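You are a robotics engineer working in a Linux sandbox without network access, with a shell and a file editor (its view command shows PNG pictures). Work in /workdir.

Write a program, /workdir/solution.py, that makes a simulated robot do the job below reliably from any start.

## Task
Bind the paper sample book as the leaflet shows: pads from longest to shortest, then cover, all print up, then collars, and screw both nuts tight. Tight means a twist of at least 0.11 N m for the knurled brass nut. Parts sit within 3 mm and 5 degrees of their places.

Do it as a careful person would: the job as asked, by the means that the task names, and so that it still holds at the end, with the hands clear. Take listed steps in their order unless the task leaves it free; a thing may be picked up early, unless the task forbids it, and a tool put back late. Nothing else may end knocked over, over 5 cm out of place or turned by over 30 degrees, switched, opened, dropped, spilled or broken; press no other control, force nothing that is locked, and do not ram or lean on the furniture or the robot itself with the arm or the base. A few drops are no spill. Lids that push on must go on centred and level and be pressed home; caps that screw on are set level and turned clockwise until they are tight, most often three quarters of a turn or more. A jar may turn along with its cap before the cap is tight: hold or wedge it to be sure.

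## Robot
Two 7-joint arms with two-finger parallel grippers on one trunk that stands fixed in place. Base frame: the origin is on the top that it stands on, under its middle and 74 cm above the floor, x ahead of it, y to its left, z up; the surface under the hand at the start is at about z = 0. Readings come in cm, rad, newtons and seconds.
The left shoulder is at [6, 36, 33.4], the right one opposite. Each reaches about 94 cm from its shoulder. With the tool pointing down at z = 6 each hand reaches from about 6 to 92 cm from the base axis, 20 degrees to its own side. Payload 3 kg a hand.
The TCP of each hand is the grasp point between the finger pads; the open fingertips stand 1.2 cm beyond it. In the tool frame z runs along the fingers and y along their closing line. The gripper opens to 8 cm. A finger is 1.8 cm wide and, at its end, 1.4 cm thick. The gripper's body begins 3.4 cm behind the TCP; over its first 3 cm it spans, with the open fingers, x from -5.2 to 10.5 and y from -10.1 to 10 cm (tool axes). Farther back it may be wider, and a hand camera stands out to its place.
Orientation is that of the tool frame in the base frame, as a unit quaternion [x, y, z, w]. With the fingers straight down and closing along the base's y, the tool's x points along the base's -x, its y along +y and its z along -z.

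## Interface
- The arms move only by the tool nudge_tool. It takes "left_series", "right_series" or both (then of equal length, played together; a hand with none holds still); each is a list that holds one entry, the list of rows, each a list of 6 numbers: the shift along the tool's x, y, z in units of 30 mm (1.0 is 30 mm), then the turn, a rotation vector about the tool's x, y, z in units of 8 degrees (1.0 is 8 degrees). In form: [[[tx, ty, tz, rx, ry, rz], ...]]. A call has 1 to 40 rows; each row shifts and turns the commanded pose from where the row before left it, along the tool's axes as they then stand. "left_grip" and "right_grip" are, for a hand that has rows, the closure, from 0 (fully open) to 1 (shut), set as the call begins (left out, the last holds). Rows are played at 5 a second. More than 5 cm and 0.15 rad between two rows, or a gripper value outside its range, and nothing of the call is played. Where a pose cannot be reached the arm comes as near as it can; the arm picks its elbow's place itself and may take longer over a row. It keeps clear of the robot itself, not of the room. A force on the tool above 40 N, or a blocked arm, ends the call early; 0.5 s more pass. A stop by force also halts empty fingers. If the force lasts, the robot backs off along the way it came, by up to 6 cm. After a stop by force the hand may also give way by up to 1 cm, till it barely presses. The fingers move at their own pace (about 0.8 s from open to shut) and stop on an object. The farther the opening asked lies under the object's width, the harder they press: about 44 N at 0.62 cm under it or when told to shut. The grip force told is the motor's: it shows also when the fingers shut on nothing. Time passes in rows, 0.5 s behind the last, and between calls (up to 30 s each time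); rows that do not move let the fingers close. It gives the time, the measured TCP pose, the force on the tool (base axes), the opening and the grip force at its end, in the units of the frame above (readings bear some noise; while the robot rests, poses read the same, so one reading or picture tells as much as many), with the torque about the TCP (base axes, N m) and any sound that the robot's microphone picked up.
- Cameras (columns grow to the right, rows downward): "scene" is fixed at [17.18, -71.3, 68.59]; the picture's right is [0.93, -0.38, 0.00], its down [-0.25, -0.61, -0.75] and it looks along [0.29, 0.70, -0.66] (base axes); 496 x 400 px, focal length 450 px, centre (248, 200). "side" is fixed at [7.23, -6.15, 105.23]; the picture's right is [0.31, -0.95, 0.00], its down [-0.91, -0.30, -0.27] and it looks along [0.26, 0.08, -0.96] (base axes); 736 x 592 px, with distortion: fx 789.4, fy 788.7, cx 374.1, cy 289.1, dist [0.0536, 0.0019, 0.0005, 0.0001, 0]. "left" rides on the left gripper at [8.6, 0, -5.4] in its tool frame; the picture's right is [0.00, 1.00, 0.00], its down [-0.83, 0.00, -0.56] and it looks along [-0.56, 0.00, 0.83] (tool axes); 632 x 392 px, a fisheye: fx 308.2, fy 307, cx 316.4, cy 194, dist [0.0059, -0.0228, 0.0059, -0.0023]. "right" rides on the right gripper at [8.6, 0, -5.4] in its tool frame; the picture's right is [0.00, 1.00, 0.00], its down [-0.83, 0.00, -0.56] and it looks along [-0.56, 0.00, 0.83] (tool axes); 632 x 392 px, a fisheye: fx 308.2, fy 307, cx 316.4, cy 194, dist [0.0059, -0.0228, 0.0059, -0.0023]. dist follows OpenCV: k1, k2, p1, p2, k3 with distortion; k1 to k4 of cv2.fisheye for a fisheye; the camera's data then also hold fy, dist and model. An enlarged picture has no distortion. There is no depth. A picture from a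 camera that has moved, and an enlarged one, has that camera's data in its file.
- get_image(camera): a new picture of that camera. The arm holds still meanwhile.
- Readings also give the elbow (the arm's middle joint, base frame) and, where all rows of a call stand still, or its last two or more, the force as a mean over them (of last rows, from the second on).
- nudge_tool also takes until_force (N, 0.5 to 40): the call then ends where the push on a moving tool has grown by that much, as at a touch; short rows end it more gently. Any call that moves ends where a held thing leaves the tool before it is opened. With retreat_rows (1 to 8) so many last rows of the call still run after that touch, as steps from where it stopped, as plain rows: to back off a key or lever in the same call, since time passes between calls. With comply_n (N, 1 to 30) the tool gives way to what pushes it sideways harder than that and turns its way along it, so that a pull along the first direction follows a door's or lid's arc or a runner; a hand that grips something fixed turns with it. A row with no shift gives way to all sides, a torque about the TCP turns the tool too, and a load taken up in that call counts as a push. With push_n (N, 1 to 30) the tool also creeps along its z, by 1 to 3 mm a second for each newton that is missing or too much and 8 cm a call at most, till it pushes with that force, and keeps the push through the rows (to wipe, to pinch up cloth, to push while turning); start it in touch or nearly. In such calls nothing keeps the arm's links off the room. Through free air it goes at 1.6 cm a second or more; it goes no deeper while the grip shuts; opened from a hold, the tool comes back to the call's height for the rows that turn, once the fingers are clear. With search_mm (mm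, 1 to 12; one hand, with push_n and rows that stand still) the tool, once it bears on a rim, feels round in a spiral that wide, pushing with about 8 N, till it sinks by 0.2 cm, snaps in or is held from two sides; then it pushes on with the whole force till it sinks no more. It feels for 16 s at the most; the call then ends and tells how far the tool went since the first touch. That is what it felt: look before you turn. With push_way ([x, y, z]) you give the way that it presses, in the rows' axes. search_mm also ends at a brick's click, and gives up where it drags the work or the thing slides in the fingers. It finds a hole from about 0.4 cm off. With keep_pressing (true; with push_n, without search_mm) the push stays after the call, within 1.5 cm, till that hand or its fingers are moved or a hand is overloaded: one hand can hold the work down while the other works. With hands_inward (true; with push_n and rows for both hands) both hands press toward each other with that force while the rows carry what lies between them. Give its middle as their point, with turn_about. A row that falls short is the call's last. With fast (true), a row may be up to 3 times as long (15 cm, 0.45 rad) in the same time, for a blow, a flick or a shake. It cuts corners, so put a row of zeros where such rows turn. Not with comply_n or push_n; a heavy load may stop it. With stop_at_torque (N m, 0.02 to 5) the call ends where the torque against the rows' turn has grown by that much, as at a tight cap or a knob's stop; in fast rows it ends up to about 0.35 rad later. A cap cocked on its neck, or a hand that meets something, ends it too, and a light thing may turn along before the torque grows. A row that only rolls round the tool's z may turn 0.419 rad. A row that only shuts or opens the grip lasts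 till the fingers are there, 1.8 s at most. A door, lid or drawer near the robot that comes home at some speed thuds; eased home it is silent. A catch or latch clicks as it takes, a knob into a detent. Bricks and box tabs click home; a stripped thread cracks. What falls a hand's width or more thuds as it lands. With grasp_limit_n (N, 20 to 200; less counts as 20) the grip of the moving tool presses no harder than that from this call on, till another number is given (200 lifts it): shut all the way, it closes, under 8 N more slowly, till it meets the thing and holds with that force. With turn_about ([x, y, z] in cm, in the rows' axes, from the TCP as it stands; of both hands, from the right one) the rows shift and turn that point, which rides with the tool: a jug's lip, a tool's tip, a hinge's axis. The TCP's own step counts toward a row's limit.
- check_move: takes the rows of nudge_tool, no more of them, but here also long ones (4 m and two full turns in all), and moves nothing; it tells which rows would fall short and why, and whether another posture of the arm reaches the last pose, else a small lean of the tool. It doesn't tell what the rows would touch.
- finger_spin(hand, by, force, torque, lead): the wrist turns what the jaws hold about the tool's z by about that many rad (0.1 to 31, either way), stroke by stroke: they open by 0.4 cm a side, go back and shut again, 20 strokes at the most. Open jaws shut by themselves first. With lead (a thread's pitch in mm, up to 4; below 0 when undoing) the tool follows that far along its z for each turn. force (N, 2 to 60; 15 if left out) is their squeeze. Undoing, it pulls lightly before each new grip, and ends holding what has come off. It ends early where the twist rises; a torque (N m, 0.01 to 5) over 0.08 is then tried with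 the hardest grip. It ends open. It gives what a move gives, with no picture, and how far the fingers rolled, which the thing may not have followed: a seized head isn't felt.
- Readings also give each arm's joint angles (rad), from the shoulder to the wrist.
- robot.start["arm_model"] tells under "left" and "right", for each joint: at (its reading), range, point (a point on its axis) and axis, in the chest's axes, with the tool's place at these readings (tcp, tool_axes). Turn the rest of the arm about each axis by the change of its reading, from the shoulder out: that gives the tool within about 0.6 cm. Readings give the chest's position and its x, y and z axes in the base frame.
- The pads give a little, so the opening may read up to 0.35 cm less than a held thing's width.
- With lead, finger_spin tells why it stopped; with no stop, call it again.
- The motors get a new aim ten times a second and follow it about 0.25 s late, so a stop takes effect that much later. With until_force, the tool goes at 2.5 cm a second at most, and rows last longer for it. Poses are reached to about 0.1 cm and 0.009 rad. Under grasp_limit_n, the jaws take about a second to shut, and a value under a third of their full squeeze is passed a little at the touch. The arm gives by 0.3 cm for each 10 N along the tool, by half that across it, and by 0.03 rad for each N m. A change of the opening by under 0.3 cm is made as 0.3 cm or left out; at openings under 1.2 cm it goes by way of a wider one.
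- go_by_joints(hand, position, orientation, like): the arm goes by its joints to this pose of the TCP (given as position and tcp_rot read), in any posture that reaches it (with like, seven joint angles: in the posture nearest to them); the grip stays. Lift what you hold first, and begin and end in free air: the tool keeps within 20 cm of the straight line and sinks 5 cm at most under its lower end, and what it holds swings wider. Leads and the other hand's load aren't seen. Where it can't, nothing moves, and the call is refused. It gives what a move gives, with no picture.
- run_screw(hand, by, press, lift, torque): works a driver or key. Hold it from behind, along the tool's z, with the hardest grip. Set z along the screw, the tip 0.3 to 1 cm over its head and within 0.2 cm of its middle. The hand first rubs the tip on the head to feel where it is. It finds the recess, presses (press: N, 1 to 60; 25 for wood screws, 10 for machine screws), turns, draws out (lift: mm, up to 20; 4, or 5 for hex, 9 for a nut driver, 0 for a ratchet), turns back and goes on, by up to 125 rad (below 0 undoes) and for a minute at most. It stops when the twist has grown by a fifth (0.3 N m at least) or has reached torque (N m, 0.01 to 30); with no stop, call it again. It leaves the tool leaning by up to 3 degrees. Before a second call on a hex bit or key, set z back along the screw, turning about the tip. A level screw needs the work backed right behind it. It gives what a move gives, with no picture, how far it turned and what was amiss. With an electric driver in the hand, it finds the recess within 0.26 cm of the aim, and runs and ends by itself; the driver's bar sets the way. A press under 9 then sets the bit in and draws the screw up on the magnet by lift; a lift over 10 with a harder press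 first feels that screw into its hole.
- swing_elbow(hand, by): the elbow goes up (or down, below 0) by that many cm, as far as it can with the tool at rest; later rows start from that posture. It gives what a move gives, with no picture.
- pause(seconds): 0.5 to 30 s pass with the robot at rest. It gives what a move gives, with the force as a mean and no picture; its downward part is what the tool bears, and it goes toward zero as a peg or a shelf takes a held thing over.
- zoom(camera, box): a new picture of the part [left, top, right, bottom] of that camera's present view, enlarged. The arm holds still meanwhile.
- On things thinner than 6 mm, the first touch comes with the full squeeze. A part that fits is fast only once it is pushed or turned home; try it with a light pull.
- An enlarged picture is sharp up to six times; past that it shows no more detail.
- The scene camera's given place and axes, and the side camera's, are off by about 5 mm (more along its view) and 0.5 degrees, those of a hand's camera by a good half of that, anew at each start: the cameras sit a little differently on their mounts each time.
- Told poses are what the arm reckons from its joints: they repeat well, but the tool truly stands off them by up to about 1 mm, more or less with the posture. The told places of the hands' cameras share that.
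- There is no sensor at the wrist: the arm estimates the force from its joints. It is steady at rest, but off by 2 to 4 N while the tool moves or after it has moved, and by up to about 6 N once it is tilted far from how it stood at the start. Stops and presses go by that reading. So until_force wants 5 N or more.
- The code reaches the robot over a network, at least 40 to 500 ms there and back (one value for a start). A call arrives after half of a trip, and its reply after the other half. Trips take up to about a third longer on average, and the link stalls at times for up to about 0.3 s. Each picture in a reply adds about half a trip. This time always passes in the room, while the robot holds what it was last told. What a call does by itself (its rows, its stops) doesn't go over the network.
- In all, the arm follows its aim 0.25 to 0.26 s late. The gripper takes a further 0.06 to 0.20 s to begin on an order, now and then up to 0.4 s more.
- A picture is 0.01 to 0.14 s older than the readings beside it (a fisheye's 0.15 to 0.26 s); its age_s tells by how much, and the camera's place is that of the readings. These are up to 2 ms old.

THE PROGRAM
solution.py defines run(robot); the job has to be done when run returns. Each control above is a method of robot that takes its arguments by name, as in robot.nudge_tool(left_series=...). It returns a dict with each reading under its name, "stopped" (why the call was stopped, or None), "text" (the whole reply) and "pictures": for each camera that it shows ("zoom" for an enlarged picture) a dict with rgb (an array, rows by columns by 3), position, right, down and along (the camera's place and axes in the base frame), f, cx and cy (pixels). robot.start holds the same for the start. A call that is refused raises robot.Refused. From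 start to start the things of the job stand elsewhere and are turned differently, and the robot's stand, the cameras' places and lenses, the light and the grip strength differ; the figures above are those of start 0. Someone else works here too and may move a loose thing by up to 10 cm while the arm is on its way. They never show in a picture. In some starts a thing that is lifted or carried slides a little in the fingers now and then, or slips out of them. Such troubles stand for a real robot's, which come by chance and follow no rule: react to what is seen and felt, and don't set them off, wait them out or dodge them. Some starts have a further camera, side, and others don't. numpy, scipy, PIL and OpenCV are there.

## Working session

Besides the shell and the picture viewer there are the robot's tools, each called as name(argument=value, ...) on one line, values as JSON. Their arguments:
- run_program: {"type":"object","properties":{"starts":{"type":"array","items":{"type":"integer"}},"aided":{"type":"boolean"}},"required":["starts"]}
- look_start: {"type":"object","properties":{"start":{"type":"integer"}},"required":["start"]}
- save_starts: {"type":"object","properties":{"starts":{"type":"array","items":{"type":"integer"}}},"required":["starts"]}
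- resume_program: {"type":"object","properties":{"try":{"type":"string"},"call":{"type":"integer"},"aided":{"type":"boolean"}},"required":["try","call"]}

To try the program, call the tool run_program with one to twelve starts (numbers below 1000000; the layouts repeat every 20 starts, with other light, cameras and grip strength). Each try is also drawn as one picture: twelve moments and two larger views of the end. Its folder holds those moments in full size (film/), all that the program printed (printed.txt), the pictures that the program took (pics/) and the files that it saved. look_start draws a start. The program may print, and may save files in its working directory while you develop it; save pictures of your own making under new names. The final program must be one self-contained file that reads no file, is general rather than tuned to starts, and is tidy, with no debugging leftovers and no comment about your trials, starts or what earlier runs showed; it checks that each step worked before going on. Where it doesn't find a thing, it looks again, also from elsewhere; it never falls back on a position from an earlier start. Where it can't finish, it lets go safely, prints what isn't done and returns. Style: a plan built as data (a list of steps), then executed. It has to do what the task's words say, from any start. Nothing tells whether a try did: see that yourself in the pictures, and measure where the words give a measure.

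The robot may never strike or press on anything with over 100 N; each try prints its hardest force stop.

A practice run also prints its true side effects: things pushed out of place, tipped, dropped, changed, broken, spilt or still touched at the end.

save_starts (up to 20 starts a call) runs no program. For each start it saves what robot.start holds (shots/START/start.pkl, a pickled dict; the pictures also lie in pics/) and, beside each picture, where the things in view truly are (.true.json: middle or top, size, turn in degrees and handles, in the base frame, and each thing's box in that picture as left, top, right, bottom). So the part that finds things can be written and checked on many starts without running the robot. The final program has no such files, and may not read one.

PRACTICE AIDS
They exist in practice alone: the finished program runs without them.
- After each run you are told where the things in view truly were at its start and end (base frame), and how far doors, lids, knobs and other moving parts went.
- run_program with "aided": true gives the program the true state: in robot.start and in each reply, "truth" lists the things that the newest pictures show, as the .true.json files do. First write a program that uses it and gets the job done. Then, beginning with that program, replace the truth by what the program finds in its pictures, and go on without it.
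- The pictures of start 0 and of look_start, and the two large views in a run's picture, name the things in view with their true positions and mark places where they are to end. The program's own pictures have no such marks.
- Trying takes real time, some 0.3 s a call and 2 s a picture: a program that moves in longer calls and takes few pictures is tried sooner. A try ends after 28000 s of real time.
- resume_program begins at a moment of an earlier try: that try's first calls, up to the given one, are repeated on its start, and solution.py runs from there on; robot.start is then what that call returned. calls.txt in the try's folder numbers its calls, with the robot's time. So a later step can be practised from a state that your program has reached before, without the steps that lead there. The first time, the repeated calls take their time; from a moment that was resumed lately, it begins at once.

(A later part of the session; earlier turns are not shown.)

```bash
cd /workdir; cat src/f_bench.py
```

```text
# ------------------------------------------------------------------------------------- bench

SURVEY_POSE = Pose((24, 0, 30), pointing_down(0))
PARKING = {"left": Pose((45, 48, 45), pointing_down(0)), "right": Pose((45, -48, 45), pointing_down(0))}
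TABLE_MIDDLE, TABLE_SIZE = np.array([36, 0, 1.5]), (54, 104)
AISLE_X = 36
APPROACH = 3.5


class Bench:
    """What is where on the table, how to get about among it, and how to find it."""

    def __init__(self, robot):
        link = Link(robot)
        self.left = Hand(link, "left", shoulder=(6, 36), middle_yaw=-80)
        self.right = Hand(link, "right", shoulder=(6, -36), middle_yaw=95)
        self.back_board = Thing("back board", Slab(20, SHEET_WIDTH, 0.4), BLACK, MAT_TOP + 0.2)
        self.sheets = [sheet(name, length, 0.6, colour) for name, length, colour in PADS]
        self.sheets.append(sheet("cover", 8.4, 0.3, BLACK))
        self.collars = [Thing("collar", COLLAR, STEEL, COLLAR.half[2]) for _ in POST_OFFSETS]
        self.nuts = [Thing("nut", NUT, BRASS, NUT.half[2]) for _ in POST_OFFSETS]
        self.mat = Thing("mat", Slab(27, 15, MAT_TOP), GREEN, MAT_TOP / 2)
        self.pad_boards = [Thing("pad board", PAD_BOARD, WOOD, BOARD_TOP / 2) for _ in range(2)]
        self.cover_board = Thing("cover board", COVER_BOARD, WOOD, BOARD_TOP / 2)
        self.leaflet = Thing("leaflet", Slab(42, 29.7, 0.05), WHITE, 0)
        self.supports = [self.mat, *self.pad_boards, self.cover_board]
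        self.layers = [self.back_board, *self.sheets]
        self.things = [*self.supports, self.leaflet, *self.layers, *self.collars, *self.nuts]
        self.book = self.overview = None
        self.back_board.bound = True
        top = -POST_LENGTH - 2 * self.back_board.half[2]
        for layer in self.layers:
            layer.seat = Pose(top * Z - layer.mouth)
            top += 2 * layer.half[2]
        for y, collar, nut in zip(POST_OFFSETS, self.collars, self.nuts):
            collar.seat, nut.seat = Pose((0, y, top) - collar.mouth), Pose((0, y, -NUT_SLIP_ON) - nut.mouth)

    def set_book(self, pose):
        self.book = pose
        for thing in self.things:
            if thing.bound:
                thing.pose = pose @ thing.seat

    def ground_under(self, thing, pose):
        return surface_heights(self.blocks(thing), pose @ (0.3 * thing.grid)).max()

    def let_fall(self, thing):
        """A thing that was last known in the air is expected on what lies under that place."""
        if thing.pose:
            resting = self.ground_under(thing, thing.pose) + thing.depth(thing.pose.R)
            if thing.pose.p[2] > resting + 1.5:
                thing.pose = thing.pose.at_height(resting + 0.3)

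    def at_posts(self, thing, pose):
        return np.linalg.norm((pose @ thing.mouth - self.book.p)[:2]) < 4

    # Getting about

    def blocks(self, *ignored):
        ignored += (self.left.load, self.right.load)
        blocks = [block for thing in self.things if thing.pose and thing not in ignored for block in thing.blocks()]
        posts = POST_OFFSETS if self.book else ()
        return blocks + [Block(self.book @ Pose(y * Y), np.array([0.25, 0.25, 0]), 0.25) for y in posts]

    def has_room(self, tool, opening, thing=None, padding=0.3):
        """Whether the hand fits in at this pose, its fingers on either side of the thing."""
        blocks = self.blocks(thing)
        return (distances(blocks, tool @ np.vstack(finger_parts(opening)), padding).min() > 0.07
                and distances(blocks, tool @ HAND_BODY, 0.3).min() > 0.05)

    @staticmethod
    def in_aisle(pose, height):
        return Pose((AISLE_X, pose.p[1], height), pose.R)

    def can_reach(self, hand, tool):
        """Whether the hand can come down to this pose, with a centimetre to spare toward the other arm's base."""
        further = tool.shifted(unit(np.append(hand.shoulder * (1, -1) - tool.p[:2], 0)))
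        return hand.reaches(self.in_aisle(tool, max(tool.p[2], 10)), further.shifted(APPROACH * Z), further, tool)

    def routes(self, start, goal):
        """Ways from one pose to another, short and low ones first."""
        routes = [[goal]]
        for height in (6, 8, 10, 12, 15, 20, 32):
            if height >= min(start.p[2], goal.p[2]):
                up, down = (pose.at_height(max(height, pose.p[2])) for pose in (start, goal))
                out, back = self.in_aisle(start, height), self.in_aisle(goal, height)
                routes += [[*via, goal] for via in ([up, down], [out, down], [up, back], [out, back],
                                                    [up, out, back, down])]
        return sorted(routes, key=lambda route: max(pose.p[2] for pose in route) + sum(
            np.linalg.norm(b.p - a.p) for a, b in zip([start, *route], route)))

    def travel(self, hand, goal, opening=None):
        """Take the hand, with its load, to the goal by a way that is clear."""
        points = [HAND_BODY, *finger_parts(hand.opening), *finger_parts(opening or hand.opening)]
        points = np.vstack(points + ([hand.hold @ hand.load.grid] if hand.load else []))
        blocks = self.blocks()

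        def clearance(poses):
            return distances(blocks, np.array([pose @ points for pose in poses]), 0.3).min()

        needed = min(1.0, clearance([hand.aim, goal]) - 0.1)
        clear = (route for route in self.routes(hand.aim, goal) if clearance(hand.path(route, 1.5)) >= needed)
        for route in itertools.islice(clear, 10):
            if hand.reaches(*route):
                with_pauses = [pose for corner in route for pose in (corner, corner)]
                hand.move(*with_pauses, step=2.5 if hand.load else 4.0, opening=opening)
                return
        raise Setback(f"the {hand.side} hand has no clear way")

    def return_to(self, hand, station):
        """Go to a pose high over the table; by the joints, if the wrist is too wound up for a straight way."""
        try:
            self.travel(hand, station)
        except Setback:
            hand.rise(32, 27, 22, 17)
            if hand.aim.p[2] < 16:
                raise
        hand.keep_posture(station)

    def park(self, hand):
        if np.linalg.norm(hand.aim.p - PARKING[hand.side].p) > 2:
            self.return_to(hand, PARKING[hand.side])

    def stand_over(self, hand, point, spot, yaw):
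        """Bring the hand to where the point lies at this spot of the tool's frame, if possible not behind the book."""
        def hidden(tool):
            sight = point + np.linspace(1.2, 8, 15)[:, None] * unit(tool @ hand.mount.p - point)
            return distances(stack, sight - 0.5 * Z, padding=0.5).min() < 0

        stack = [block for layer in self.layers if layer.bound for block in layer.blocks()]
        turns = [(pointing_down(yaw + swing, pitch), rise) for pitch in (0, 25, -15) for rise in (0, 4)
                 for swing in (0, -20, 20, -60, -100, -140, -180)]
        for tool in sorted((Pose(point - R @ spot + rise * Z, R) for R, rise in turns), key=hidden):
            if self.has_room(tool.shifted(-Z), FULL_OPENING, padding=1) and hand.reaches(self.in_aisle(tool, 15), tool):
                self.travel(hand, tool)
                return
        raise Setback(f"the {hand.side} hand cannot get a view")

    # Finding the large things

    def survey(self):
        """Look over the whole table from above, and bring the places of the large things up to date."""
        self.park(self.right)
        self.return_to(self.left, SURVEY_POSE)
        self.left.open(1.5)
        self.overview = self.left.look()
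        self.find_leaflet()
        for thing in self.sheets:
            if not thing.bound:
                self.let_fall(thing)
                thing.pose = self.spot(thing)
        if self.cover_board.pose is None:
            cover = self.sheets[-1].pose.at_height(self.cover_board.height)
            self.cover_board.pose = max((pose @ Pose(-COVER_SLOT * X) for pose in (cover, end_for_end(cover))),
                                        key=lambda pose: self.overview.colour_contrast(self.cover_board, pose))
        for support in self.supports:
            support.pose = self.spot(support, hidden_by=self.sheets + self.supports, good=0.65)
        self.find_book()

    def spot(self, thing, hidden_by=(), good=0.8):
        """The pose of a flat thing in the overview: where it last was or, failing that, anywhere."""
        def merit(match):
            rivals = PALETTE if thing in self.layers else ()
            return match.score + 0.6 * view.colour_contrast(thing, match.pose, rivals) - thing.doubt(match.pose)

        def fits_around(pose):
            nudges = (0 * X, X, -X, Y, -Y) if thing in self.supports else (0 * X, X, -X)
            return [fit([view], thing.shape, pose @ Pose(nudge), LYING_FLAT, 0.6) for nudge in nudges]

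        view = self.overview.without(other.pose @ other.corners for other in (self.leaflet, *hidden_by)
                                     if other.pose and other is not thing)
        matches = fits_around(thing.pose) if thing.pose else []
        if max(map(merit, matches), default=0) < good:
            chart = view.from_above(TABLE_MIDDLE, TABLE_SIZE, 4.5)
            turns = [level((*view.camera.p[:2], thing.height), yaw) for yaw in range(0, 180, 3)]
            for start in search(chart, Slab(*2 * thing.half), turns, thing.colour, count=4, apart=2.5):
                matches += fits_around(start.pose)
        best = max(matches, key=merit)
        if merit(best) < 0.45 and thing.pose:
            return thing.pose
        if merit(best) < 0.3:
            raise Setback(f"the {thing.name} is not to be seen")
        if thing.pose and abs(wrap(best.pose.yaw - thing.pose.yaw)) > 90:
            return end_for_end(best.pose)
        return best.pose

    def find_leaflet(self):
        """The leaflet leans back from the far side of the table; its foot gives it away."""
        if self.leaflet.pose is None:
            foot, slope = Slab(42, 3, 0.05), turn(X, LEAFLET_SLOPE)
            far_side = TABLE_MIDDLE + TABLE_SIZE[0] / 3 * X
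            turns = [Pose(far_side, turn(Z, yaw) @ slope).at_height(1.5 * slope[2, 1]) for yaw in range(-110, -69, 2)]
            chart = self.overview.from_above(TABLE_MIDDLE, TABLE_SIZE, 4.5)
            feet = search(chart, foot, turns, WHITE, count=6, apart=1.5)
            starts = [match.pose @ Pose((self.leaflet.half[1] - 1.5) * Y) for match in feet]
        else:
            starts = [self.leaflet.pose]
        self.leaflet.pose = best_of(fit([self.overview], self.leaflet.shape, start, LYING_FLAT, 1.0)
                                    for start in starts).pose

    def find_book(self):
        """A book that shows nowhere else is taken to be covered; the posts are measured anew before each use."""
        match = self.match_posts(self.left, self.book, play=0.8) if self.book else None
        if match is None or match.score < 0.55:
            top = [layer for layer in self.layers if layer.bound][-1]
            outline = self.spot(top)
            guesses = [(pose @ top.seat.inverse).at_height(TIP_HEIGHT) for pose in (outline, end_for_end(outline))]
            match = best_of(self.match_posts(self.left, guess, play=2.0) for guess in guesses)
        if self.book is None and match.score < 0.4:
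            raise Setback("the posts are not to be seen")
        if self.book is None or match.score > 0.55 and np.linalg.norm(match.pose.p - self.book.p) > 0.35:
            self.set_book(match.pose)

    def posts_in_sight(self):
        """What shows of the posts' upper ends just now."""
        return Group(*[(NUT, nut.seat.p) if nut.bound else (post_tip(0.9 if collar.bound else THREAD_LENGTH), y * Y)
                       for y, collar, nut in zip(POST_OFFSETS, self.collars, self.nuts)])

    def match_posts(self, hand, guess, play, depth=0.0):
        """Find the posts within `play` cm of the guess and within `depth` cm along the line of sight."""
        shape = self.posts_in_sight()
        view = hand.look(guess @ box_corners(shape.half + play / 2))
        if hand.load:
            view.cover(hand.pose @ hand.hold @ hand.load.corners)
        ray = unit(guess.p - view.camera.p)
        poses = [guess] + [level(guess.p + d * ray, guess.yaw + swing)
                           for d in np.arange(-depth, depth + 0.1, 0.25) for swing in (0, -3, 3, -7, 7)]
        return identify([view], shape, poses, (0.5, 0.5, depth + FIXED, FIXED, FIXED, 3), play, good=0.75)

    def locate_posts(self, hand):
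        match = self.match_posts(hand, self.book, play=1.5, depth=0 if self.nuts[0].bound else 0.25)
        if match.score < 0.5 or abs(match.pose.p[2] - TIP_HEIGHT) > 0.4:
            raise Setback("the posts are not where they were")
        self.set_book(match.pose)

    def calibrate(self, hand):
        """Seen from all round, the posts show how the hand's camera is shifted on its mount."""
        facing = self.book.yaw - (180 if hand is self.left else 0)
        rows, offsets, yaws = [], [], []
        for swing in (100, 35, -35, -100):
            self.stand_over(hand, self.book.p, (2, 0, 4), facing + swing)
            match = self.match_posts(hand, self.book, play=2.0, depth=1.0)
            if match.score < 0.55:
                raise Setback("the posts are not where they were")
            rows.append(np.hstack([(hand.pose @ hand.mount).R, -np.eye(3)[:, :2]]))
            offsets.append(TIP_HEIGHT * Z - match.pose.p)
            yaws.append(match.pose.yaw)
        rows, offsets = np.vstack(rows), np.concatenate(offsets)
        solution = np.linalg.lstsq(rows, offsets, rcond=None)[0]
        if np.abs(rows @ solution - offsets).max() > 0.15:
            raise Setback("the views of the posts disagree")
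        hand.mount, hand.calibrated = hand.mount @ Pose(solution[:3]), True
        self.set_book(level((*solution[3:], TIP_HEIGHT), yaws[1]))

    # Finding the loose parts

    def refine(self, thing, views, poses, play):
        """Fit a loose part in any attitude; if it may as well be lying flat on what is under it, take it so."""
        free = identify(views, thing.shape, poses, LOOSE, play, good=0.75)
        flat = fit(views, thing.shape, level(free.pose.p, free.pose.yaw), LEVEL, 0.25)
        if flat.score < free.score - 0.06:
            return free
        under = surface_heights(self.blocks(thing), flat.pose @ (thing.grid * (0.3 if thing.is_round else 0.8)))
        rise, sight = under.max() + thing.half[2] - flat.pose.p[2], flat.pose.p - views[0].camera.p
        if abs(rise) > max(0.4, 0.02 * np.linalg.norm(sight)):
            return flat
        return Match(flat.pose.shifted(rise * (Z if abs(rise) < 0.25 else sight / sight[2])), flat.score)

    def shows_sheet(self, view, thing, pose, least):
        """Whether this very sheet shows at the pose; its length and its colour tell it from the others."""
        scores = {other: fit([view], other.shape, pose @ Pose((thing.half[0] - other.half[0]) * X), LOOSE, 0.25).score
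                  for other in self.sheets if not other.bound}
        face = pose @ (0.8 * thing.grid)
        likeliest_sheet = max(scores, key=lambda other: scores[other] + 0.3 * view.colour_share(other.colour, face))
        return likeliest_sheet is thing and scores[thing] > least and holes_shown(view, thing, pose) > 0.42

    def find_sheet(self, thing):
        """Enlarge the sheet in the overview; unless it plainly lies ready, look closely from either side."""
        guess = thing.pose
        views = [self.left.look(guess @ box_corners(thing.half + 1.2 * (X + Y)))]
        for spot, swing in ((None, 0), ((4, 0, 15), 0), ((1, 0, 14), -180)):
            if spot:
                self.stand_over(self.left, guess.p, spot, (guess.yaw + 45) % 180 - 135 + swing)
                views = [self.left.look(), views[0]]
            pose, score = match_sheet(views, thing, guess, self.overview.camera.p)
            thing.face_down = not shows_print(views[0], thing, pose)
            plain = pose.tilt < 3 and not thing.face_down and not self.at_posts(thing, pose)
            if (spot or plain) and self.shows_sheet(views[0], thing, pose, least=0.5 if spot else 0.65):
                thing.pose = self.refine(thing, views, [pose], play=0.5).pose
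                return
            if score > 0.45:
                guess = pose
        thing.mirages.append(guess.p)
        raise Setback(f"the {thing.name} is not to be seen")

    def refit_boards(self, views, near):
        """Take the exact places of the boards near a point from close views."""
        for board in (*self.pad_boards, self.cover_board):
            if (np.abs(board.pose.inverse @ near)[:2] < board.half[:2] + 4).all():
                board.pose = fit(views, board.shape, board.pose, (0.2, 0.2, FIXED, FIXED, FIXED, 0.5), 0.5).pose

    def lying_at(self, part, views, view, pose):
        """Fits of a collar or nut that one of the views shows at this pose, at each height where it might rest."""
        blocks = self.blocks(self.leaflet, *self.collars, *self.nuts)
        ray = (pose.p - view.camera.p) / (pose.p - view.camera.p)[2]
        for ground in {0.0, *(round(block.pose.p[2] + block.half[2], 1) for block in blocks)}:
            there = pose.shifted(ray * (ground + part.depth(pose.R) - pose.p[2]))
            if np.abs(surface_heights(blocks, there.p + 1.5 * part.grid) - ground).min() < 0.1:
                yield fit(views, part.shape, there, ROUGHLY, 0.25)

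    def sightings(self, kinds, middle):
        """Look at a stretch of the table from above and aslant; lists what might be a collar or nut there."""
        printed = [thing.pose @ thing.corners for thing in (self.leaflet, *self.sheets) if not thing.bound]
        tiles, pictures = (middle - 4.5 * Y, middle + 4.5 * Y), []
        for spot in ((1, 0, 16), (-5, 0, 9)):
            self.stand_over(self.left, middle, spot, 0)
            pictures.append([self.left.look(tile + box_corners((8.5, 5.5, 0))).without(printed) for tile in tiles])
        for tile, views in zip(tiles, zip(*pictures)):
            for view, kind in itertools.product(views, kinds):
                patch = view.from_above(tile, (20, 12), 18)
                for rough in search(patch, kind.shape, attitudes(kind.shape, tile), kind.colour, count=4, apart=1.3):
                    for start in attitudes_shown(view, kind, rough.pose.p, span=3.4)[:2]:
                        for pose, score in self.lying_at(kind, views, view, start.pose):
                            yield kind.shape, Match(pose, score + 0.25 * start.score - kind.doubt(pose))

    def places_taken(self, parts):
        return [other.pose.p for other in self.collars + self.nuts if other.pose and other not in parts]

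    def sweep_for(self, parts, near, stretches=None):
        """Search for collars and nuts, stretch by stretch and nearest first, until each has a convincing place."""
        kinds = {part.shape: part for part in parts}.values()
        middle = self.cover_board.pose.at_height(0.7).p
        middles = [middle + (x, y, 0) for x in (0, -17) for y in (-9, 9, -27, 27)]
        middles += [self.book @ offset for offset in ((-5, 0, -2), (-5, 4.5, -6.5), (-5, -4.5, -6.5))]
        sightings, found = [], {}
        for middle in sorted(middles, key=lambda middle: np.linalg.norm(middle - near))[:stretches]:
            sightings += self.sightings(kinds, middle)
            found = share_out(parts, sightings, self.places_taken(parts))
            if len(found) == len(parts) and min(match.score for match in found.values()) > 0.75:
                break
        for part in parts:
            part.pose = found[part].pose if part in found else None

    def examine(self, part):
        """Take two close views of the place where a collar or nut is thought to be."""
        near, views, surroundings = part.pose.p, [], []
        for spot in ((-2, -2, 7), (1, 4, 6)):
            self.stand_over(self.left, near, spot, 0)
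            views.append(self.left.look(near + box_corners((1.5, 1.5, 1))))
            surroundings.append(self.left.look())
        self.refit_boards(surroundings, near)
        matches = [identify(views, part.shape, [part.pose], LOOSE, play=0.8, good=0.75)]
        for view in views if matches[0].score < 0.75 else ():
            for start in attitudes_shown(view, part, near, span=5, thorough=True)[:6]:
                matches += self.lying_at(part, views, view, start.pose)
        found = share_out([part], [(part.shape, match) for match in matches], self.places_taken([part]))
        return self.refine(part, views, [found[part].pose], play=0.3) if found else Match(part.pose, 0.0)

    def confirm_place(self, part):
        """Bring a collar's or nut's place up to date, or forget it; whether it lay where it was expected."""
        expected, match = part.pose, self.examine(part)
        if match.score <= 0.58:
            part.pose = None
            part.mirages.append(expected.p)
            return False
        part.pose = match.pose
        return np.linalg.norm(match.pose.p - expected.p) < 0.8

    def find_small_part(self, part):
        """Make sure of a collar's or nut's place; where it is not there, search for it and try again."""
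        self.let_fall(part)
        near = (part.pose or self.cover_board.pose).p
        for _ in range(5):
            if part.pose is None:
                self.sweep_for([part], near)
            if part.pose and self.confirm_place(part):
                return
        raise Setback(f"a {part.name} is not to be found")

    def neighbours(self, part):
        """The other loose collars and nuts that are thought to lie close to this one."""
        return [other for other in self.collars + self.nuts if other is not part and other.pose and not other.bound
                and np.linalg.norm(other.pose.p - part.pose.p) < 5]


def leanings(thing, pose, eye):
    """Ways in which a sheet at this pose might lie higher or propped up and look much the same to the eye."""
    ray = (pose.p - eye) / (pose.p - eye)[2]
    along = unit(pose.R[:, 0] - pose.R[2, 0] * ray)
    slants = [(slope, 0) for slope in (0, -7, 7, -15, 15, -24, 24, -35, 35, -48, 48, -62, 62)]
    slants += itertools.product((0, -15, 15), (-22, 22, -42, 42, -62, 62))
    turns = [turn(Z, heading(along + np.tan(np.radians(slope)) * ray)) @ turn(Y, -slope) @ turn(X, roll)
             for slope, roll in slants]
    return [Pose(pose.p + (z - pose.p[2]) * ray, R) for z in np.arange(0.8, 7, 1.2) for R in turns
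            if z > thing.depth(R) - 0.7]


def match_sheet(views, thing, guess, eye):
    """See how a sheet lies, and at which of its ends the holes are. The guess is how it looked to the eye."""
    def fits_from(poses, reach):
        return [fit(views, thing.shape, pose, LOOSE, reach) for pose in poses if shows_face(pose)]

    def shows_face(pose):
        return angle_between(pose.R[:, 2], views[0].camera.p - pose.p) < 72

    best = fit(views, thing.shape, guess, LOOSE, 0.25)
    if best.score < 0.75:
        best = best_of([best, *fits_from(poses_by_colour(views, thing, guess)[:4], 0.4)])
    if best.score < 0.6:
        guesses = [guess, *filter(shows_face, leanings(thing, guess, eye))]
        rough = identify(views, thing.shape, guesses, LOOSE, play=2.5, good=0.75, colour=thing.colour)
        nudges = [Pose(R=turn(Z, yaw) @ turn(X, roll)) for yaw in (-3.5, 0, 3.5) for roll in (-10, 0, 10)]
        best = best_of([best, rough, *fits_from([rough.pose @ nudge for nudge in nudges], 0.55)])
    matches = [best]
    for _ in range(2):
        matches.append(fit(views, thing.shape, end_for_end(matches[-1].pose), LOOSE, 0.25))
    return max(matches, key=lambda match: match.score + 0.5 * holes_shown(views[0], thing, match.pose))


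def attitudes(shape, point, thorough=False):
    """Ways in which a collar or nut may lie at this point."""
    tilts = (25, 47, 68, 90) if thorough else (47, 90) if shape is COLLAR else (90,)
    turns = [np.eye(3)] + ([turn(Y, 180)] if shape is NUT else [])
    turns += [turn(Z, yaw) @ turn(Y, tilt) for tilt in tilts
              for yaw in range(0, 180 if shape is COLLAR and tilt == 90 else 360, 20)]
    return [Pose(point, R) for R in turns]


def attitudes_shown(view, part, point, span, thorough=False):
    """Those ways, each slid to where it suits the view around the point; the best first."""
    patch = view.from_above(point, (span, span), 24)
    return likeliest(patch, part.shape, attitudes(part.shape, point, thorough), part.colour)


def share_out(parts, sightings, taken):
    """Give each part the best sighting of its shape that is not at a place already taken."""
    found, taken = {}, list(taken)
    for shape, match in sorted(sightings, key=lambda sighting: -sighting[1].score):
        wanting = [part for part in parts if part.shape is shape and part not in found]
        if wanting and match.score > 0.45 and all(np.linalg.norm(match.pose.p - p) > 1.4 for p in taken):
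            found[wanting[0]] = match
            taken.append(match.pose.p)
    return found
```

```bash
cd /workdir; sed -n 265,378p src/g_job.py; cat src/z_debug.py; cat ed.py build.py
```

```text
                        raise Setback(f"the fingers cannot get down behind the {thing.name}")
                    short = hand.feel(end.at_height(hand.aim.p[2] + 0.15 * bool(short)), step=0.3, force=12)
                    thing.pose = thing.pose.shifted(shift - short * unit(shift))
                    hand.move(hand.aim.shifted(APPROACH * Z - 0.5 * unit(shift)), step=0.8)
                    return True
        return False

    def turn_over(self):
        """Pass the left hand's sheet to the right hand, which takes it from its other side and lays it down."""
        left, right, thing = self.left, self.right, self.left.load
        self.check_load(left)
        held_at = left.hold.inverse.p[0]
        beside = Pose((held_at - np.copysign(2.8, held_at), 0, FINGER_REACH - thing.half[2] - 0.15), pointing_down(0))
        grasp = Grasp(0, beside.inverse, SHEET_WIDTH, 7.0)
        waiting = (overturned(HANDOVER) @ beside).turned(turn(Y, 180), HANDOVER.p).shifted(-8 * Y)
        self.travel(left, HANDOVER @ left.hold.inverse)
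        self.travel(right, waiting, opening=grasp.opening)
        left.swing(Y, 90, HANDOVER.p)
        right.swing(Y, -90, HANDOVER.p)
        right.move(right.aim.shifted(8.1 * Y), step=0.8)
        self.grip(right, thing, grasp)
        left.open(grasp.opening)
        left.move(left.aim.shifted(8 * Y), step=1.5)
        left.swing(Y, -90, HANDOVER.p)
        right.swing(Y, 90, HANDOVER.p)
        self.park(left)
        self.put_down(right)

    def rearrange(self, thing, grasps):
        """Move a thing that lies awkwardly to where the left hand can take it as it needs to."""
        hands = [(self.left, self.right), (self.right, self.left)]
        if thing.pose.p[1] < FAR_RIGHT:
            hands.reverse()
        for means, (hand, other) in itertools.product((self.carry_aside, self.push_clear), hands):
            self.park(other)
            if means(hand, thing, grasps):
                return
        raise Setback(f"neither hand can get at the {thing.name}")

    def clear_hands(self):
        """Put down whatever is held, and raise both hands out of the way."""
        for hand in (self.left, self.right):
            if not hand.load and hand.read("gripper_force") > 5:
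                hand.open(min(1.3 * hand.opening, FULL_OPENING))
            hand.rise(14, 11, 8)
            if hand.load:
                self.put_down(hand)


# ----------------------------------------------------------------------------------- binding

SIGHTING_OFFSETS = ((2.4, 0), (3.4, 0), (4.5, 0), (5.5, 0), (0, 6.8), (0, -6.8), (-2.5, 6.8), (-2.5, -6.8))
ENTRY_DEPTH = 0.9
STROKE = 50
SHORT_STROKES = (35, 40)  # by turns, so that an advance by whole ridges cannot pass for none twice running
NUT_CLEAR, NUT_LIGHT_GRIP, SHUT = 2.3, 1.5, 0.0
NUT_GRIP_FORCE = 30
PRESS_DEPTH = 0.7  # the arm gives by this much under some 23 N
TIGHT, TWIST_MARGIN = 0.11, 0.03
STACK_GIVE = 0.08
ELBOW_IN = (-0.5, -0.7, 1.15, 2.75, 1.35, 1.0, -1.85)  # keeps the right wrist bent on its way down to the book


class Binder(Handler):
    """The steps of the job. Each begins with a fresh look, so that it can be repeated after a setback."""

    def get_bearings(self):
        for hand in (self.right, self.left):
            if self.book is None and hand.aim.p[2] < 32:
                hand.move(hand.aim.at_height(33))
        self.survey()
        self.calibrate(self.left)
        self.survey()
        self.sweep_for(self.collars + self.nuts, self.cover_board.pose.p, stretches=3)

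    def over_seat(self, thing, hold, height):
        """The tool pose that holds the thing level over its seat, with its mouth at this height over the tips."""
        target = self.book @ thing.seat.at_height(height + thing.half[2])
        if not thing.is_round:
            return target @ hold.inverse
        R = pointing_down(self.book.yaw - 90 + (STROKE if thing.shape is NUT else -STROKE) * 0.8)
        R = aligning(R @ hold.R[:, 2], Z) @ R
        return Pose(target.p - R @ hold.p, R)

    def release_pose(self, thing, hold):
        """As low over the seat as the fingers can go."""
        tool = self.over_seat(thing, hold, (thing.seat @ thing.mouth)[2])
        overhang = (self.book @ thing.seat @ thing.mouth)[2] - (tool @ finger_parts(0)[0])[:, 2].min()
        return tool.shifted(max(overhang + 0.2, 0) * Z)

    def sighting_poses(self, thing, hold):
        """Tool poses that hold the thing beside the posts, so that the camera sees them past it."""
        above = self.over_seat(thing, hold, 0.9 + 0.9 * self.nuts[0].bound)
        ahead = unit(above.R[:, 0] * (1, 1, 0))
        tips = self.book @ box_corners((0.4, 2.2, 0.45)) - 0.45 * Z
        for back, aside in SIGHTING_OFFSETS:
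            tool = above.shifted(aside * above.R[:, 1] - back * ahead)
            view = self.left.lens_at(tool, 2 * thing.half[1])
            view.cover(tool @ hold @ thing.corners)
            if view.sees(tips).all():
                yield tool

    def seat_places(self, thing, hold):
        """The release pose, if the thing can be threaded when it is held like this."""
        tool = self.release_pose(thing, hold)
        room = thing.is_round or self.has_room(tool, 7.2, thing)
        return [tool] if room and any(self.sighting_poses(thing, hold)) else []

    def load_height(self):
        """How far the mouth of the left hand's load is over the tips."""
        return (self.book.inverse @ self.left.pose @ self.left.hold @ self.left.load.mouth)[2]

    def sight_posts(self):
        """Hold the load beside the posts and measure both."""


# ======================= development appendix =======================
import os, pickle, sys, time, traceback
_CFG = dict(probe=False, resume=None, stop=None, pics=True, skip=(), limit=7200)
#CFG#
_LOG = open('log.txt', 'w'); _T0 = time.time(); _S = dict(calls=0, pic=0, binder=None)
os.makedirs('dbg', exist_ok=True)
def _f(v, n=2): return '[' + ' '.join(('%.*f' % (n, x)) for x in np.ravel(v)) + ']'
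def _log(*a): print(*a, file=_LOG, flush=True)
def _who(skip=2):
    f = sys._getframe(skip); names = []
    while f and len(names) < 3:
        n = f.f_code.co_name
        if not n.startswith(('_', '<')) and n not in ('call', 'drive', 'play', 'move', 'best_of', 'carry_out', 'run'): names.append(n)
        f = f.f_back
    return '<'.join(names)
_call0 = Link.call
def _call(self, control, **a):
    if time.time() - _S.get('t1', time.time()) > _CFG['limit']: raise _Stop
    try: r = _call0(self, control, **a)
    except Setback as e:
        _log('  REFUSED', control, str(e)[:300]); raise
    _S['calls'] += 1
    if control == 'check_move':
        if 'fall short' in r['text']: _log('  chk-no', _who(), r['text'][22:110].replace('\n', ' '))
    elif control in ('zoom', 'get_image'):
        if 'truth' in r: _S['truth'] = r['truth']
    else:
        h = a.get('hand') or ('right' if 'right_series' in a else 'left')
        R = Rotation.from_quat(r[h + '_tcp_rot']).as_matrix()
        _log('  #%d %s %s t%.1f r%.0f %s y%.0f p%.0f o%.2f/%.0f F%s M%s' % (_S['calls'], h[0], _who(), r['clock'], time.time() - _S.setdefault('t1', time.time()), _f(r[h + '_position']), wrap(heading(R[:, 1]) - 90), np.degrees(np.arcsin(np.clip(R[2, 0], -1, 1))),
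             r[h + '_opening'], r[h + '_gripper_force'], _f(r[h + '_force'], 0), _f(r[h + '_moment'])), ('STOP ' + r['stopped'][:90]) if r['stopped'] else '', r.get('sound') or '',
             ' | '.join(l for l in r['text'].splitlines() if not l.startswith(('left_', 'right_', 'chest', 'clock')))[:500] if control == 'finger_spin' or 'stop_at_torque' in a else '', _f(r[h + '_joint angles']) if 'travel' in _who() or control == 'go_by_joints' else '')
    return r
Link.call = _call
def _draw(view, shape, pose, text):
    im = view.rgb[..., ::-1].copy()
    for u in view.drawn(shape, pose)[1]: cv2.circle(im, (int(u[0] * 16), int(u[1] * 16)), 14, (255, 0, 255), -1, cv2.LINE_AA, 4)
    im = cv2.resize(im, (round(im.shape[1] * 392 / im.shape[0]), 392), interpolation=cv2.INTER_AREA)
    cv2.putText(im, text, (3, 16), 0, 0.55, (0, 0, 0), 4); cv2.putText(im, text, (3, 16), 0, 0.55, (255, 255, 255), 1)
    return im
def _near(pose):
    T = [t for t in _S.get('truth') or [] if 'leaflet' not in t['name']]
    if not T: return ''
    t = min(T, key=lambda t: np.linalg.norm(pose.p - t['centre']))
    return 'vs %s %s y%.0f T%s' % (t['name'][:12], _f(pose.p - t['centre']), t['yaw'], t['tilt'])
def _report(tag, views, shape, m, dt, extra=None):
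    _S['pic'] += 1
    _log('  fit%03d %s s%.2f %s y%.1f T%.1f %.1fs' % (_S['pic'], tag, m.score, _f(m.pose.p), m.pose.yaw, m.pose.tilt, dt), _near(m.pose) if not isinstance(shape, Group) else '')
    if _CFG['pics']:
        cv2.imwrite('dbg/%03d_%s.jpg' % (_S['pic'], tag.split('<')[0]), np.hstack([_draw(v, shape, m.pose, '%d %s %.2f' % (_S['pic'], tag[:30], m.score)) for v in views]))
        vs = [dict(rgb=cv2.imencode('.jpg', v.rgb, [1, 96])[1], free=cv2.imencode('.png', v.free)[1], p=v.camera.p, R=v.camera.R, focal=v.focal, centre=v.centre, dist=v.dist) for v in views]
        sd = ('slab', shape.half, shape.holes) if isinstance(shape, Slab) else ('nut' if shape is NUT else 'collar',) if isinstance(shape, Turned) else ('group', [(s.z, s.r, s is NUT, o) for s, o in shape.members])
        pickle.dump(dict(views=vs, shape=sd, pose=(m.pose.p, m.pose.R), score=m.score, extra=extra, truth=_S.get('truth')), open('dbg/%03d.pkl' % _S['pic'], 'wb'))
_identify0 = identify
def identify(views, shape, poses, freedom, play, good, axes=np.eye(3), colour=None):
    t = time.time(); m = _identify0(views, shape, poses, freedom, play, good, axes, colour)
    _report(_who(), views, shape, m, time.time() - t, dict(poses=[(p.p, p.R) for p in poses], freedom=freedom, play=play, good=good, axes=axes)); return m
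_match0 = match_sheet
def match_sheet(views, thing, guess, eye):
    t = time.time(); m = _match0(views, thing, guess, eye)
    _report('sheet<' + _who(), views, thing.shape, m, time.time() - t, dict(poses=[(guess.p, guess.R)]))
    _log('    holes %.2f print %s alone %.2f' % (holes_shown(views[0], thing, m.pose), shows_print(views[0], thing, m.pose), fit(views[:1], thing.shape, m.pose, LOOSE, 0.25).score)); return m
def _wrap(cls, name, after):
    f0 = getattr(cls, name)
    def _w(self, *a, **k):
        t = time.time(); r = f0(self, *a, **k); after(self, a, r, time.time() - t); return r
    setattr(cls, name, _w)
def _after_survey(b, a, r, dt):
    _S['pic'] += 1; im = b.overview.rgb[..., ::-1].copy(); im = cv2.resize(im, None, fx=2, fy=2)
    for t in b.things:
        if t.pose:
            for u in b.overview.drawn(t.shape, t.pose)[1] * 2 + 0.5: cv2.circle(im, (int(u[0] * 16), int(u[1] * 16)), 12, (255, 0, 255), -1, cv2.LINE_AA, 4)
    cv2.imwrite('dbg/%03d_survey.jpg' % _S['pic'], im)
    _log('  survey%03d %.1fs' % (_S['pic'], dt), ' '.join('%s%s%.0f' % (t.name[0], _f(t.pose.p[:2], 1), t.pose.yaw) for t in b.supports + [b.leaflet]), 'book', _f(b.book.p), '%.1f' % b.book.yaw)
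_wrap(Bench, 'survey', _after_survey)
_wrap(Bench, 'refit_boards', lambda b, a, r, dt: _log('  boards', [(_f(t.pose.p[:2]), round(t.pose.yaw, 1)) for t in (*b.pad_boards, b.cover_board)]))
_wrap(Bench, 'calibrate', lambda b, a, r, dt: _log('  calibrated', a[0].side, _f(a[0].mount.p), _f(b.book.p)))
_wrap(Bench, 'refine', lambda b, a, r, dt: _log('  refined', a[0].name, '%.2f' % r.score, _f(r.pose.p), 'y%.1f T%.1f' % (r.pose.yaw, r.pose.tilt)))
_wrap(Bench, 'sweep_for', lambda b, a, r, dt: _log('  swept %.0fs' % dt, [(p.name, _f(p.pose.p), round(p.pose.tilt)) if p.pose else None for p in a[0]]))
_share0 = share_out
def share_out(parts, sightings, taken):
    r = _share0(parts, sightings, taken); _log('  share', [(p.name, round(m.score, 2), _f(m.pose.p, 1)) for p, m in r.items()]); return r
_wrap(Handler, 'choose_grasp', lambda b, a, r, dt: _log('  grasp %.1fs' % dt, a[0].side, a[1].name, r and ('cost %.2f' % r.cost, _f(r.hold.inverse.p), 'pitch %.0f' % np.degrees(np.arcsin((a[1].pose @ r.hold.inverse).R[2, 0])), _f(r.hold.R[:, 2]), round(r.opening, 2))))
_wrap(Handler, 'ways_out', lambda b, a, r, dt: _log('  ways_out %.1fs' % dt, [_f(s[:2], 1) for s in r[:5]]))
_wrap(Handler, 'check_load', lambda b, a, r, dt: _log('  hold', _f(a[0].hold.p), 'mouth', _f(b.book.inverse @ a[0].pose @ a[0].hold @ a[0].load.mouth)))
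_wrap(Binder, 'pressed_stroke', lambda b, a, r, dt: _log('  TWIST %.2f' % r))
_wrap(Binder, 'gap_under_nut', lambda b, a, r, dt: _log('  GAP', a[0], '%.2f' % r, [(_f(t['centre']), t['yaw']) for t in _S.get('truth') or [] if 'nut' in t['name'] or 'back' in t['name']]))
def _knurl(b, a, r, dt):
    i = a[0]; T = [t for t in _S.get('truth') or [] if 'nut' in t['name']]
    _log('  KNURL', i, '%.2f' % r, [(t['yaw'], t['centre']) for t in T], [t['yaw'] for t in _S.get('truth') or [] if 'back' in t['name']])
_wrap(Binder, 'knurl_angle', _knurl)
def _plain(o):
    if isinstance(o, Pose): return ('P', o.p, o.R)
    return o
def _unplain(o): return Pose(o[1], o[2]) if isinstance(o, tuple) and o and isinstance(o[0], str) and o[0] == 'P' else o
def _save(b, i):
    st = dict(index=i, calls=_S['calls'], book=_plain(b.book), things=[(_plain(t.pose), _plain(t.seat), t.bound) for t in b.things],
              hands=[{k: _plain(getattr(h, k)) for k in ('aim', 'lens', 'mount', 'calibrated', 'posture')} for h in (b.left, b.right)])
    pickle.dump(st, open('state%02d.pkl' % i, 'wb'))
_carry0 = Binder.carry_out
class _Stop(Exception): pass
def _carry(self, step):
    i = PLAN.index(step); _S['binder'] = self
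    if _S.get('state'):
        st = _S['state']
        if i < st['index']: return True
        _S['state'] = None; _S['calls'] = st['calls']; self.book = _unplain(st['book'])
        for t, (p, s, bd) in zip(self.things, st['things']): t.pose, t.seat, t.bound = _unplain(p), _unplain(s), bd
        for h, d in zip((self.left, self.right), st['hands']):
            for k, v in d.items(): setattr(h, k, _unplain(v))
        if '_experiment' in globals():
            if not _experiment(self): raise _Stop
    if i in _CFG['skip']: return True
    if _CFG['stop'] is not None and _CFG['stop'] <= i < len(PLAN) - 1: return True
    _save(self, i); _log('== STEP %d %s calls %d clock %.0f real %.0f' % (i, step.title, _S['calls'], self.left.link.reading['clock'], time.time() - _T0))
    def action(b, *a):
        try: step.action(b, *a)
        except (ValueError, cv2.error): _log('!! SETBACK CRASH', traceback.format_exc()); raise
    return _carry0(self, step._replace(action=action))
Binder.carry_out = _carry
_sb0 = Setback.__init__
def _sb(self, *a): _sb0(self, *a); _log('!! SETBACK', *a)
Setback.__init__ = _sb
_run0 = run
def run(robot):
    if _CFG['resume']:
        _S['state'] = pickle.load(open('/workdir/runs/' + _CFG['resume'], 'rb'))
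        robot.start['pictures'] = {s: h['lens'] for s, h in zip(('left', 'right'), _S['state']['hands'])}
    try: _run0(robot)
    except _Stop: pass
    except Exception:
        _log(traceback.format_exc()); raise
    import resource; _log('== END real %.0f rss %d MB' % (time.time() - _S.get('t1', _T0), resource.getrusage(0).ru_maxrss / 1024))
d,e,f,g='src/d_vision.py','src/e_hands.py','src/f_bench.py','src/g_job.py'
def sub(f,a,b,n=1):
    s=open(f).read(); assert s.count(a)>=1,(f,a); open(f,'w').write(s.replace(a,b,n))
def between(f,a,b,new):
    s=open(f).read(); i=s.index(a); j=s.index(b,i); open(f,'w').write(s[:i]+new+s[j:])
"""build.py [final] [key=value ...] [exp=file]"""
import glob,sys
src=''.join(open(f).read() for f in sorted(glob.glob('/workdir/src/[a-y]_*.py')))
if 'final' not in sys.argv:
    kv=dict(a.split('=',1) for a in sys.argv[1:] if '=' in a); exp=kv.pop('exp',None)
    cfg=''.join('_CFG[%r] = %s\n'%(k,repr(v) if k=='resume' else v) for k,v in kv.items())
    src+=open('/workdir/src/z_debug.py').read().replace('#CFG#',cfg)
    if exp: src+=open(exp).read()
compile(src,'solution.py','exec'); open('/workdir/solution.py','w').write(src); print(len(src.splitlines()),'lines')
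```

```bash
cd /workdir; ls runs/057_*; for d in runs/057_*; do echo == $d; cat $d/printed.txt; done; tail -60 runs/057_start213/calls.txt | cut -c1-220
```

```text
runs/057_start213:
calls.txt
film
film.png
pics
printed.txt
solution.py

runs/057_start214:
calls.txt
film
film.png
pics
printed.txt
solution.py

runs/057_start216:
calls.txt
film
film.png
pics
printed.txt
solution.py

runs/057_start217:
calls.txt
film
film.png
pics
printed.txt
solution.py

runs/057_start219:
calls.txt
film
film.png
pics
printed.txt
solution.py

runs/057_start226:
calls.txt
film
film.png
pics
printed.txt
solution.py
== runs/057_start213
tighten the first nut: the left hand did not get through: stopped in row 11 (left hand): the force on the tool passed its limit at 40 N (the readings are from after the stop); the commanded pose is now the measured one
tighten the first nut: the right hand did not get through: stopped in row 1 (left hand): the force on the tool passed its limit at 40 N (the readings are from after the stop); the commanded pose is now the measured one
tighten the first nut: the left hand did not get through: stopped in row 6 (left hand): the force on the tool passed its limit at 41 N (the readings are from after the stop); the commanded pose is now the measured one
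tighten the first nut: the left hand did not get through: stopped in row 9 (left hand): the force on the tool passed its limit at 43 N (the readings are from after the stop); the commanded pose is now the measured one
tighten the first nut: the right hand did not get through: stopped in row 1 (left hand): the force on the tool passed its limit at 40 N (the readings are from after the stop); the commanded pose is now the measured one
tighten the first nut: the left hand did not get through: stopped in row 6 (left hand): the force on the tool passed its limit at 44 N (the readings are from after the stop); the commanded pose is now the measured one
tighten the first nut: the left hand did not get through: stopped in row 6 (left hand): the force on the tool passed its limit at 41 N (the readings are from after the stop); the commanded pose is now the measured one
tighten the first nut: the right hand did not get through: stopped in row 1 (left hand): the force on the tool passed its limit at 40 N (the readings are from after the stop); the commanded pose is now the measured one
Not done: tighten the first nut; tighten the second nut; retighten the first nut; retighten the second nut
== runs/057_start214
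tighten the first nut: the left hand did not get through: stopped in row 11 (left hand): the force on the tool passed its limit at 41 N (the readings are from after the stop); the commanded pose is now the measured one
tighten the first nut: the right hand did not get through: stopped in row 1 (left hand): the force on the tool passed its limit at 40 N (the readings are from after the stop); the commanded pose is now the measured one
tighten the first nut: the left hand did not get through: stopped in row 5 (left hand): the force on the tool passed its limit at 44 N (the readings are from after the stop); the commanded pose is now the measured one
tighten the first nut: the right hand did not get through: stopped in row 1 (left hand): the force on the tool passed its limit at 40 N (the readings are from after the stop); the commanded pose is now the measured one
tighten the first nut: the left hand did not get through: stopped in row 9 (left hand): the force on the tool passed its limit at 46 N (the readings are from after the stop); the commanded pose is now the measured one
tighten the first nut: the right hand did not get through: stopped in row 1 (left hand): the force on the tool passed its limit at 40 N (the readings are from after the stop); the commanded pose is now the measured one
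tighten the first nut: the left hand did not get through: stopped in row 5 (left hand): the force on the tool passed its limit at 44 N (the readings are from after the stop); the commanded pose is now the measured one
tighten the first nut: the left hand did not get through: stopped in row 6 (left hand): the force on the tool passed its limit at 41 N (the readings are from after the stop); the commanded pose is now the measured one
Not done: tighten the first nut; tighten the second nut; retighten the first nut; retighten the second nut
== runs/057_start216
The first nut turns no further under a twist of 0.23 N m.
The second nut turns no further under a twist of 0.37 N m.
The first nut turns no further under a twist of 0.21 N m.
The second nut turns no further under a twist of 0.31 N m.
The book is bound and both nuts are tight.
== runs/057_start217
tighten the first nut: the left hand did not get through: stopped in row 11 (left hand): the force on the tool passed its limit at 42 N (the readings are from after the stop); the commanded pose is now the measured one
tighten the first nut: the right hand did not get through: stopped in row 1 (left hand): the force on the tool passed its limit at 40 N (the readings are from after the stop); the commanded pose is now the measured one
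tighten the first nut: the left hand did not get through: stopped in row 6 (left hand): the force on the tool passed its limit at 44 N (the readings are from after the stop); the commanded pose is now the measured one
tighten the first nut: the left hand did not get through: stopped in row 6 (left hand): the force on the tool passed its limit at 43 N (the readings are from after the stop); the commanded pose is now the measured one
tighten the first nut: the left hand did not get through: stopped in row 5 (left hand): the force on the tool passed its limit at 49 N (the readings are from after the stop); the commanded pose is now the measured one
tighten the first nut: the left hand did not get through: stopped in row 5 (left hand): the force on the tool passed its limit at 50 N (the readings are from after the stop); the commanded pose is now the measured one
tighten the first nut: the left hand did not get through: stopped in row 5 (left hand): the force on the tool passed its limit at 48 N (the readings are from after the stop); the commanded pose is now the measured one
tighten the first nut: the left hand did not get through: stopped in row 5 (left hand): the force on the tool passed its limit at 48 N (the readings are from after the stop); the commanded pose is now the measured one
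Not done: tighten the first nut; tighten the second nut; retighten the first nut; retighten the second nut
== runs/057_start219
put on the green pad: the right hand did not get through: it fell short
put on the green pad: the right hand did not get through: it fell short
put on the green pad: the right hand did not get through: it fell short
put on the green pad: the right hand did not get through: it fell short
put on the first collar: the collar is no longer where it was
The first nut turns no further under a twist of 0.20 N m.
The second nut turns no further under a twist of 0.19 N m.
The first nut turns no further under a twist of 0.29 N m.
The second nut turns no further under a twist of 0.24 N m.
The book is bound and both nuts are tight.
== runs/057_start226
put on the pink pad: the pink pad slipped out of the fingers
put on the cover: the fingers did not close on the cover
put on the second collar: the left hand cannot get a view
put on the second collar: the left hand cannot get a view
put on the second collar: the left hand cannot get a view
put on the second collar: the left hand cannot get a view
put on the second collar: the left hand cannot get a view
put on the second collar: the left hand cannot get a view
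put on the second collar: the left hand cannot get a view
put on the second collar: the left hand cannot get a view
Not done: put on the second collar; put on the first nut; put on the second nut; run the first nut down; run the second nut down; tighten the first nut; tighten the second nut; retighten the first nut; retighten the second nut
884 1313.0 s nudge_tool
885 1313.3 s check_move
886 1314.4 s nudge_tool
887 1314.6 s zoom
888 1315.9 s nudge_tool
889 1318.5 s nudge_tool
890 1321.8 s nudge_tool
891 1323.1 s nudge_tool
892 1323.3 s zoom
893 1325.6 s nudge_tool
894 1327.3 s nudge_tool
895 1329.5 s nudge_tool
896 1329.7 s check_move
897 1331.6 s nudge_tool
898 1332.8 s nudge_tool
899 1333.0 s check_move
900 1335.5 s nudge_tool
901 1335.8 s check_move
902 1339.5 s nudge_tool
903 1342.3 s go_by_joints
904 1342.6 s check_move
905 1344.9 s nudge_tool
906 1346.0 s nudge_tool
907 1346.3 s get_image
908 1347.0 s zoom
909 1347.4 s check_move
910 1347.7 s check_move
911 1349.8 s nudge_tool
912 1352.9 s go_by_joints
913 1353.2 s check_move
914 1355.1 s nudge_tool
915 1355.3 s zoom
916 1356.8 s nudge_tool
917 1361.7 s nudge_tool
918 1362.0 s check_move
919 1364.5 s nudge_tool
920 1366.6 s nudge_tool
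921 1366.8 s check_move
922 1368.0 s nudge_tool
923 1368.2 s zoom
924 1369.5 s nudge_tool
925 1372.0 s nudge_tool
926 1375.2 s nudge_tool
927 1376.4 s nudge_tool
928 1376.6 s zoom
929 1378.9 s nudge_tool
930 1381.0 s nudge_tool
931 1381.9 s nudge_tool
932 1384.1 s nudge_tool
933 1384.3 s check_move
934 1386.2 s nudge_tool
935 1387.5 s nudge_tool
936 1387.8 s check_move
937 1390.3 s nudge_tool
938 1390.5 s check_move
939 1394.2 s nudge_tool
940 1397.1 s go_by_joints
941 1397.3 s check_move
942 1400.9 s nudge_tool
943 1401.8 s go_by_joints
```

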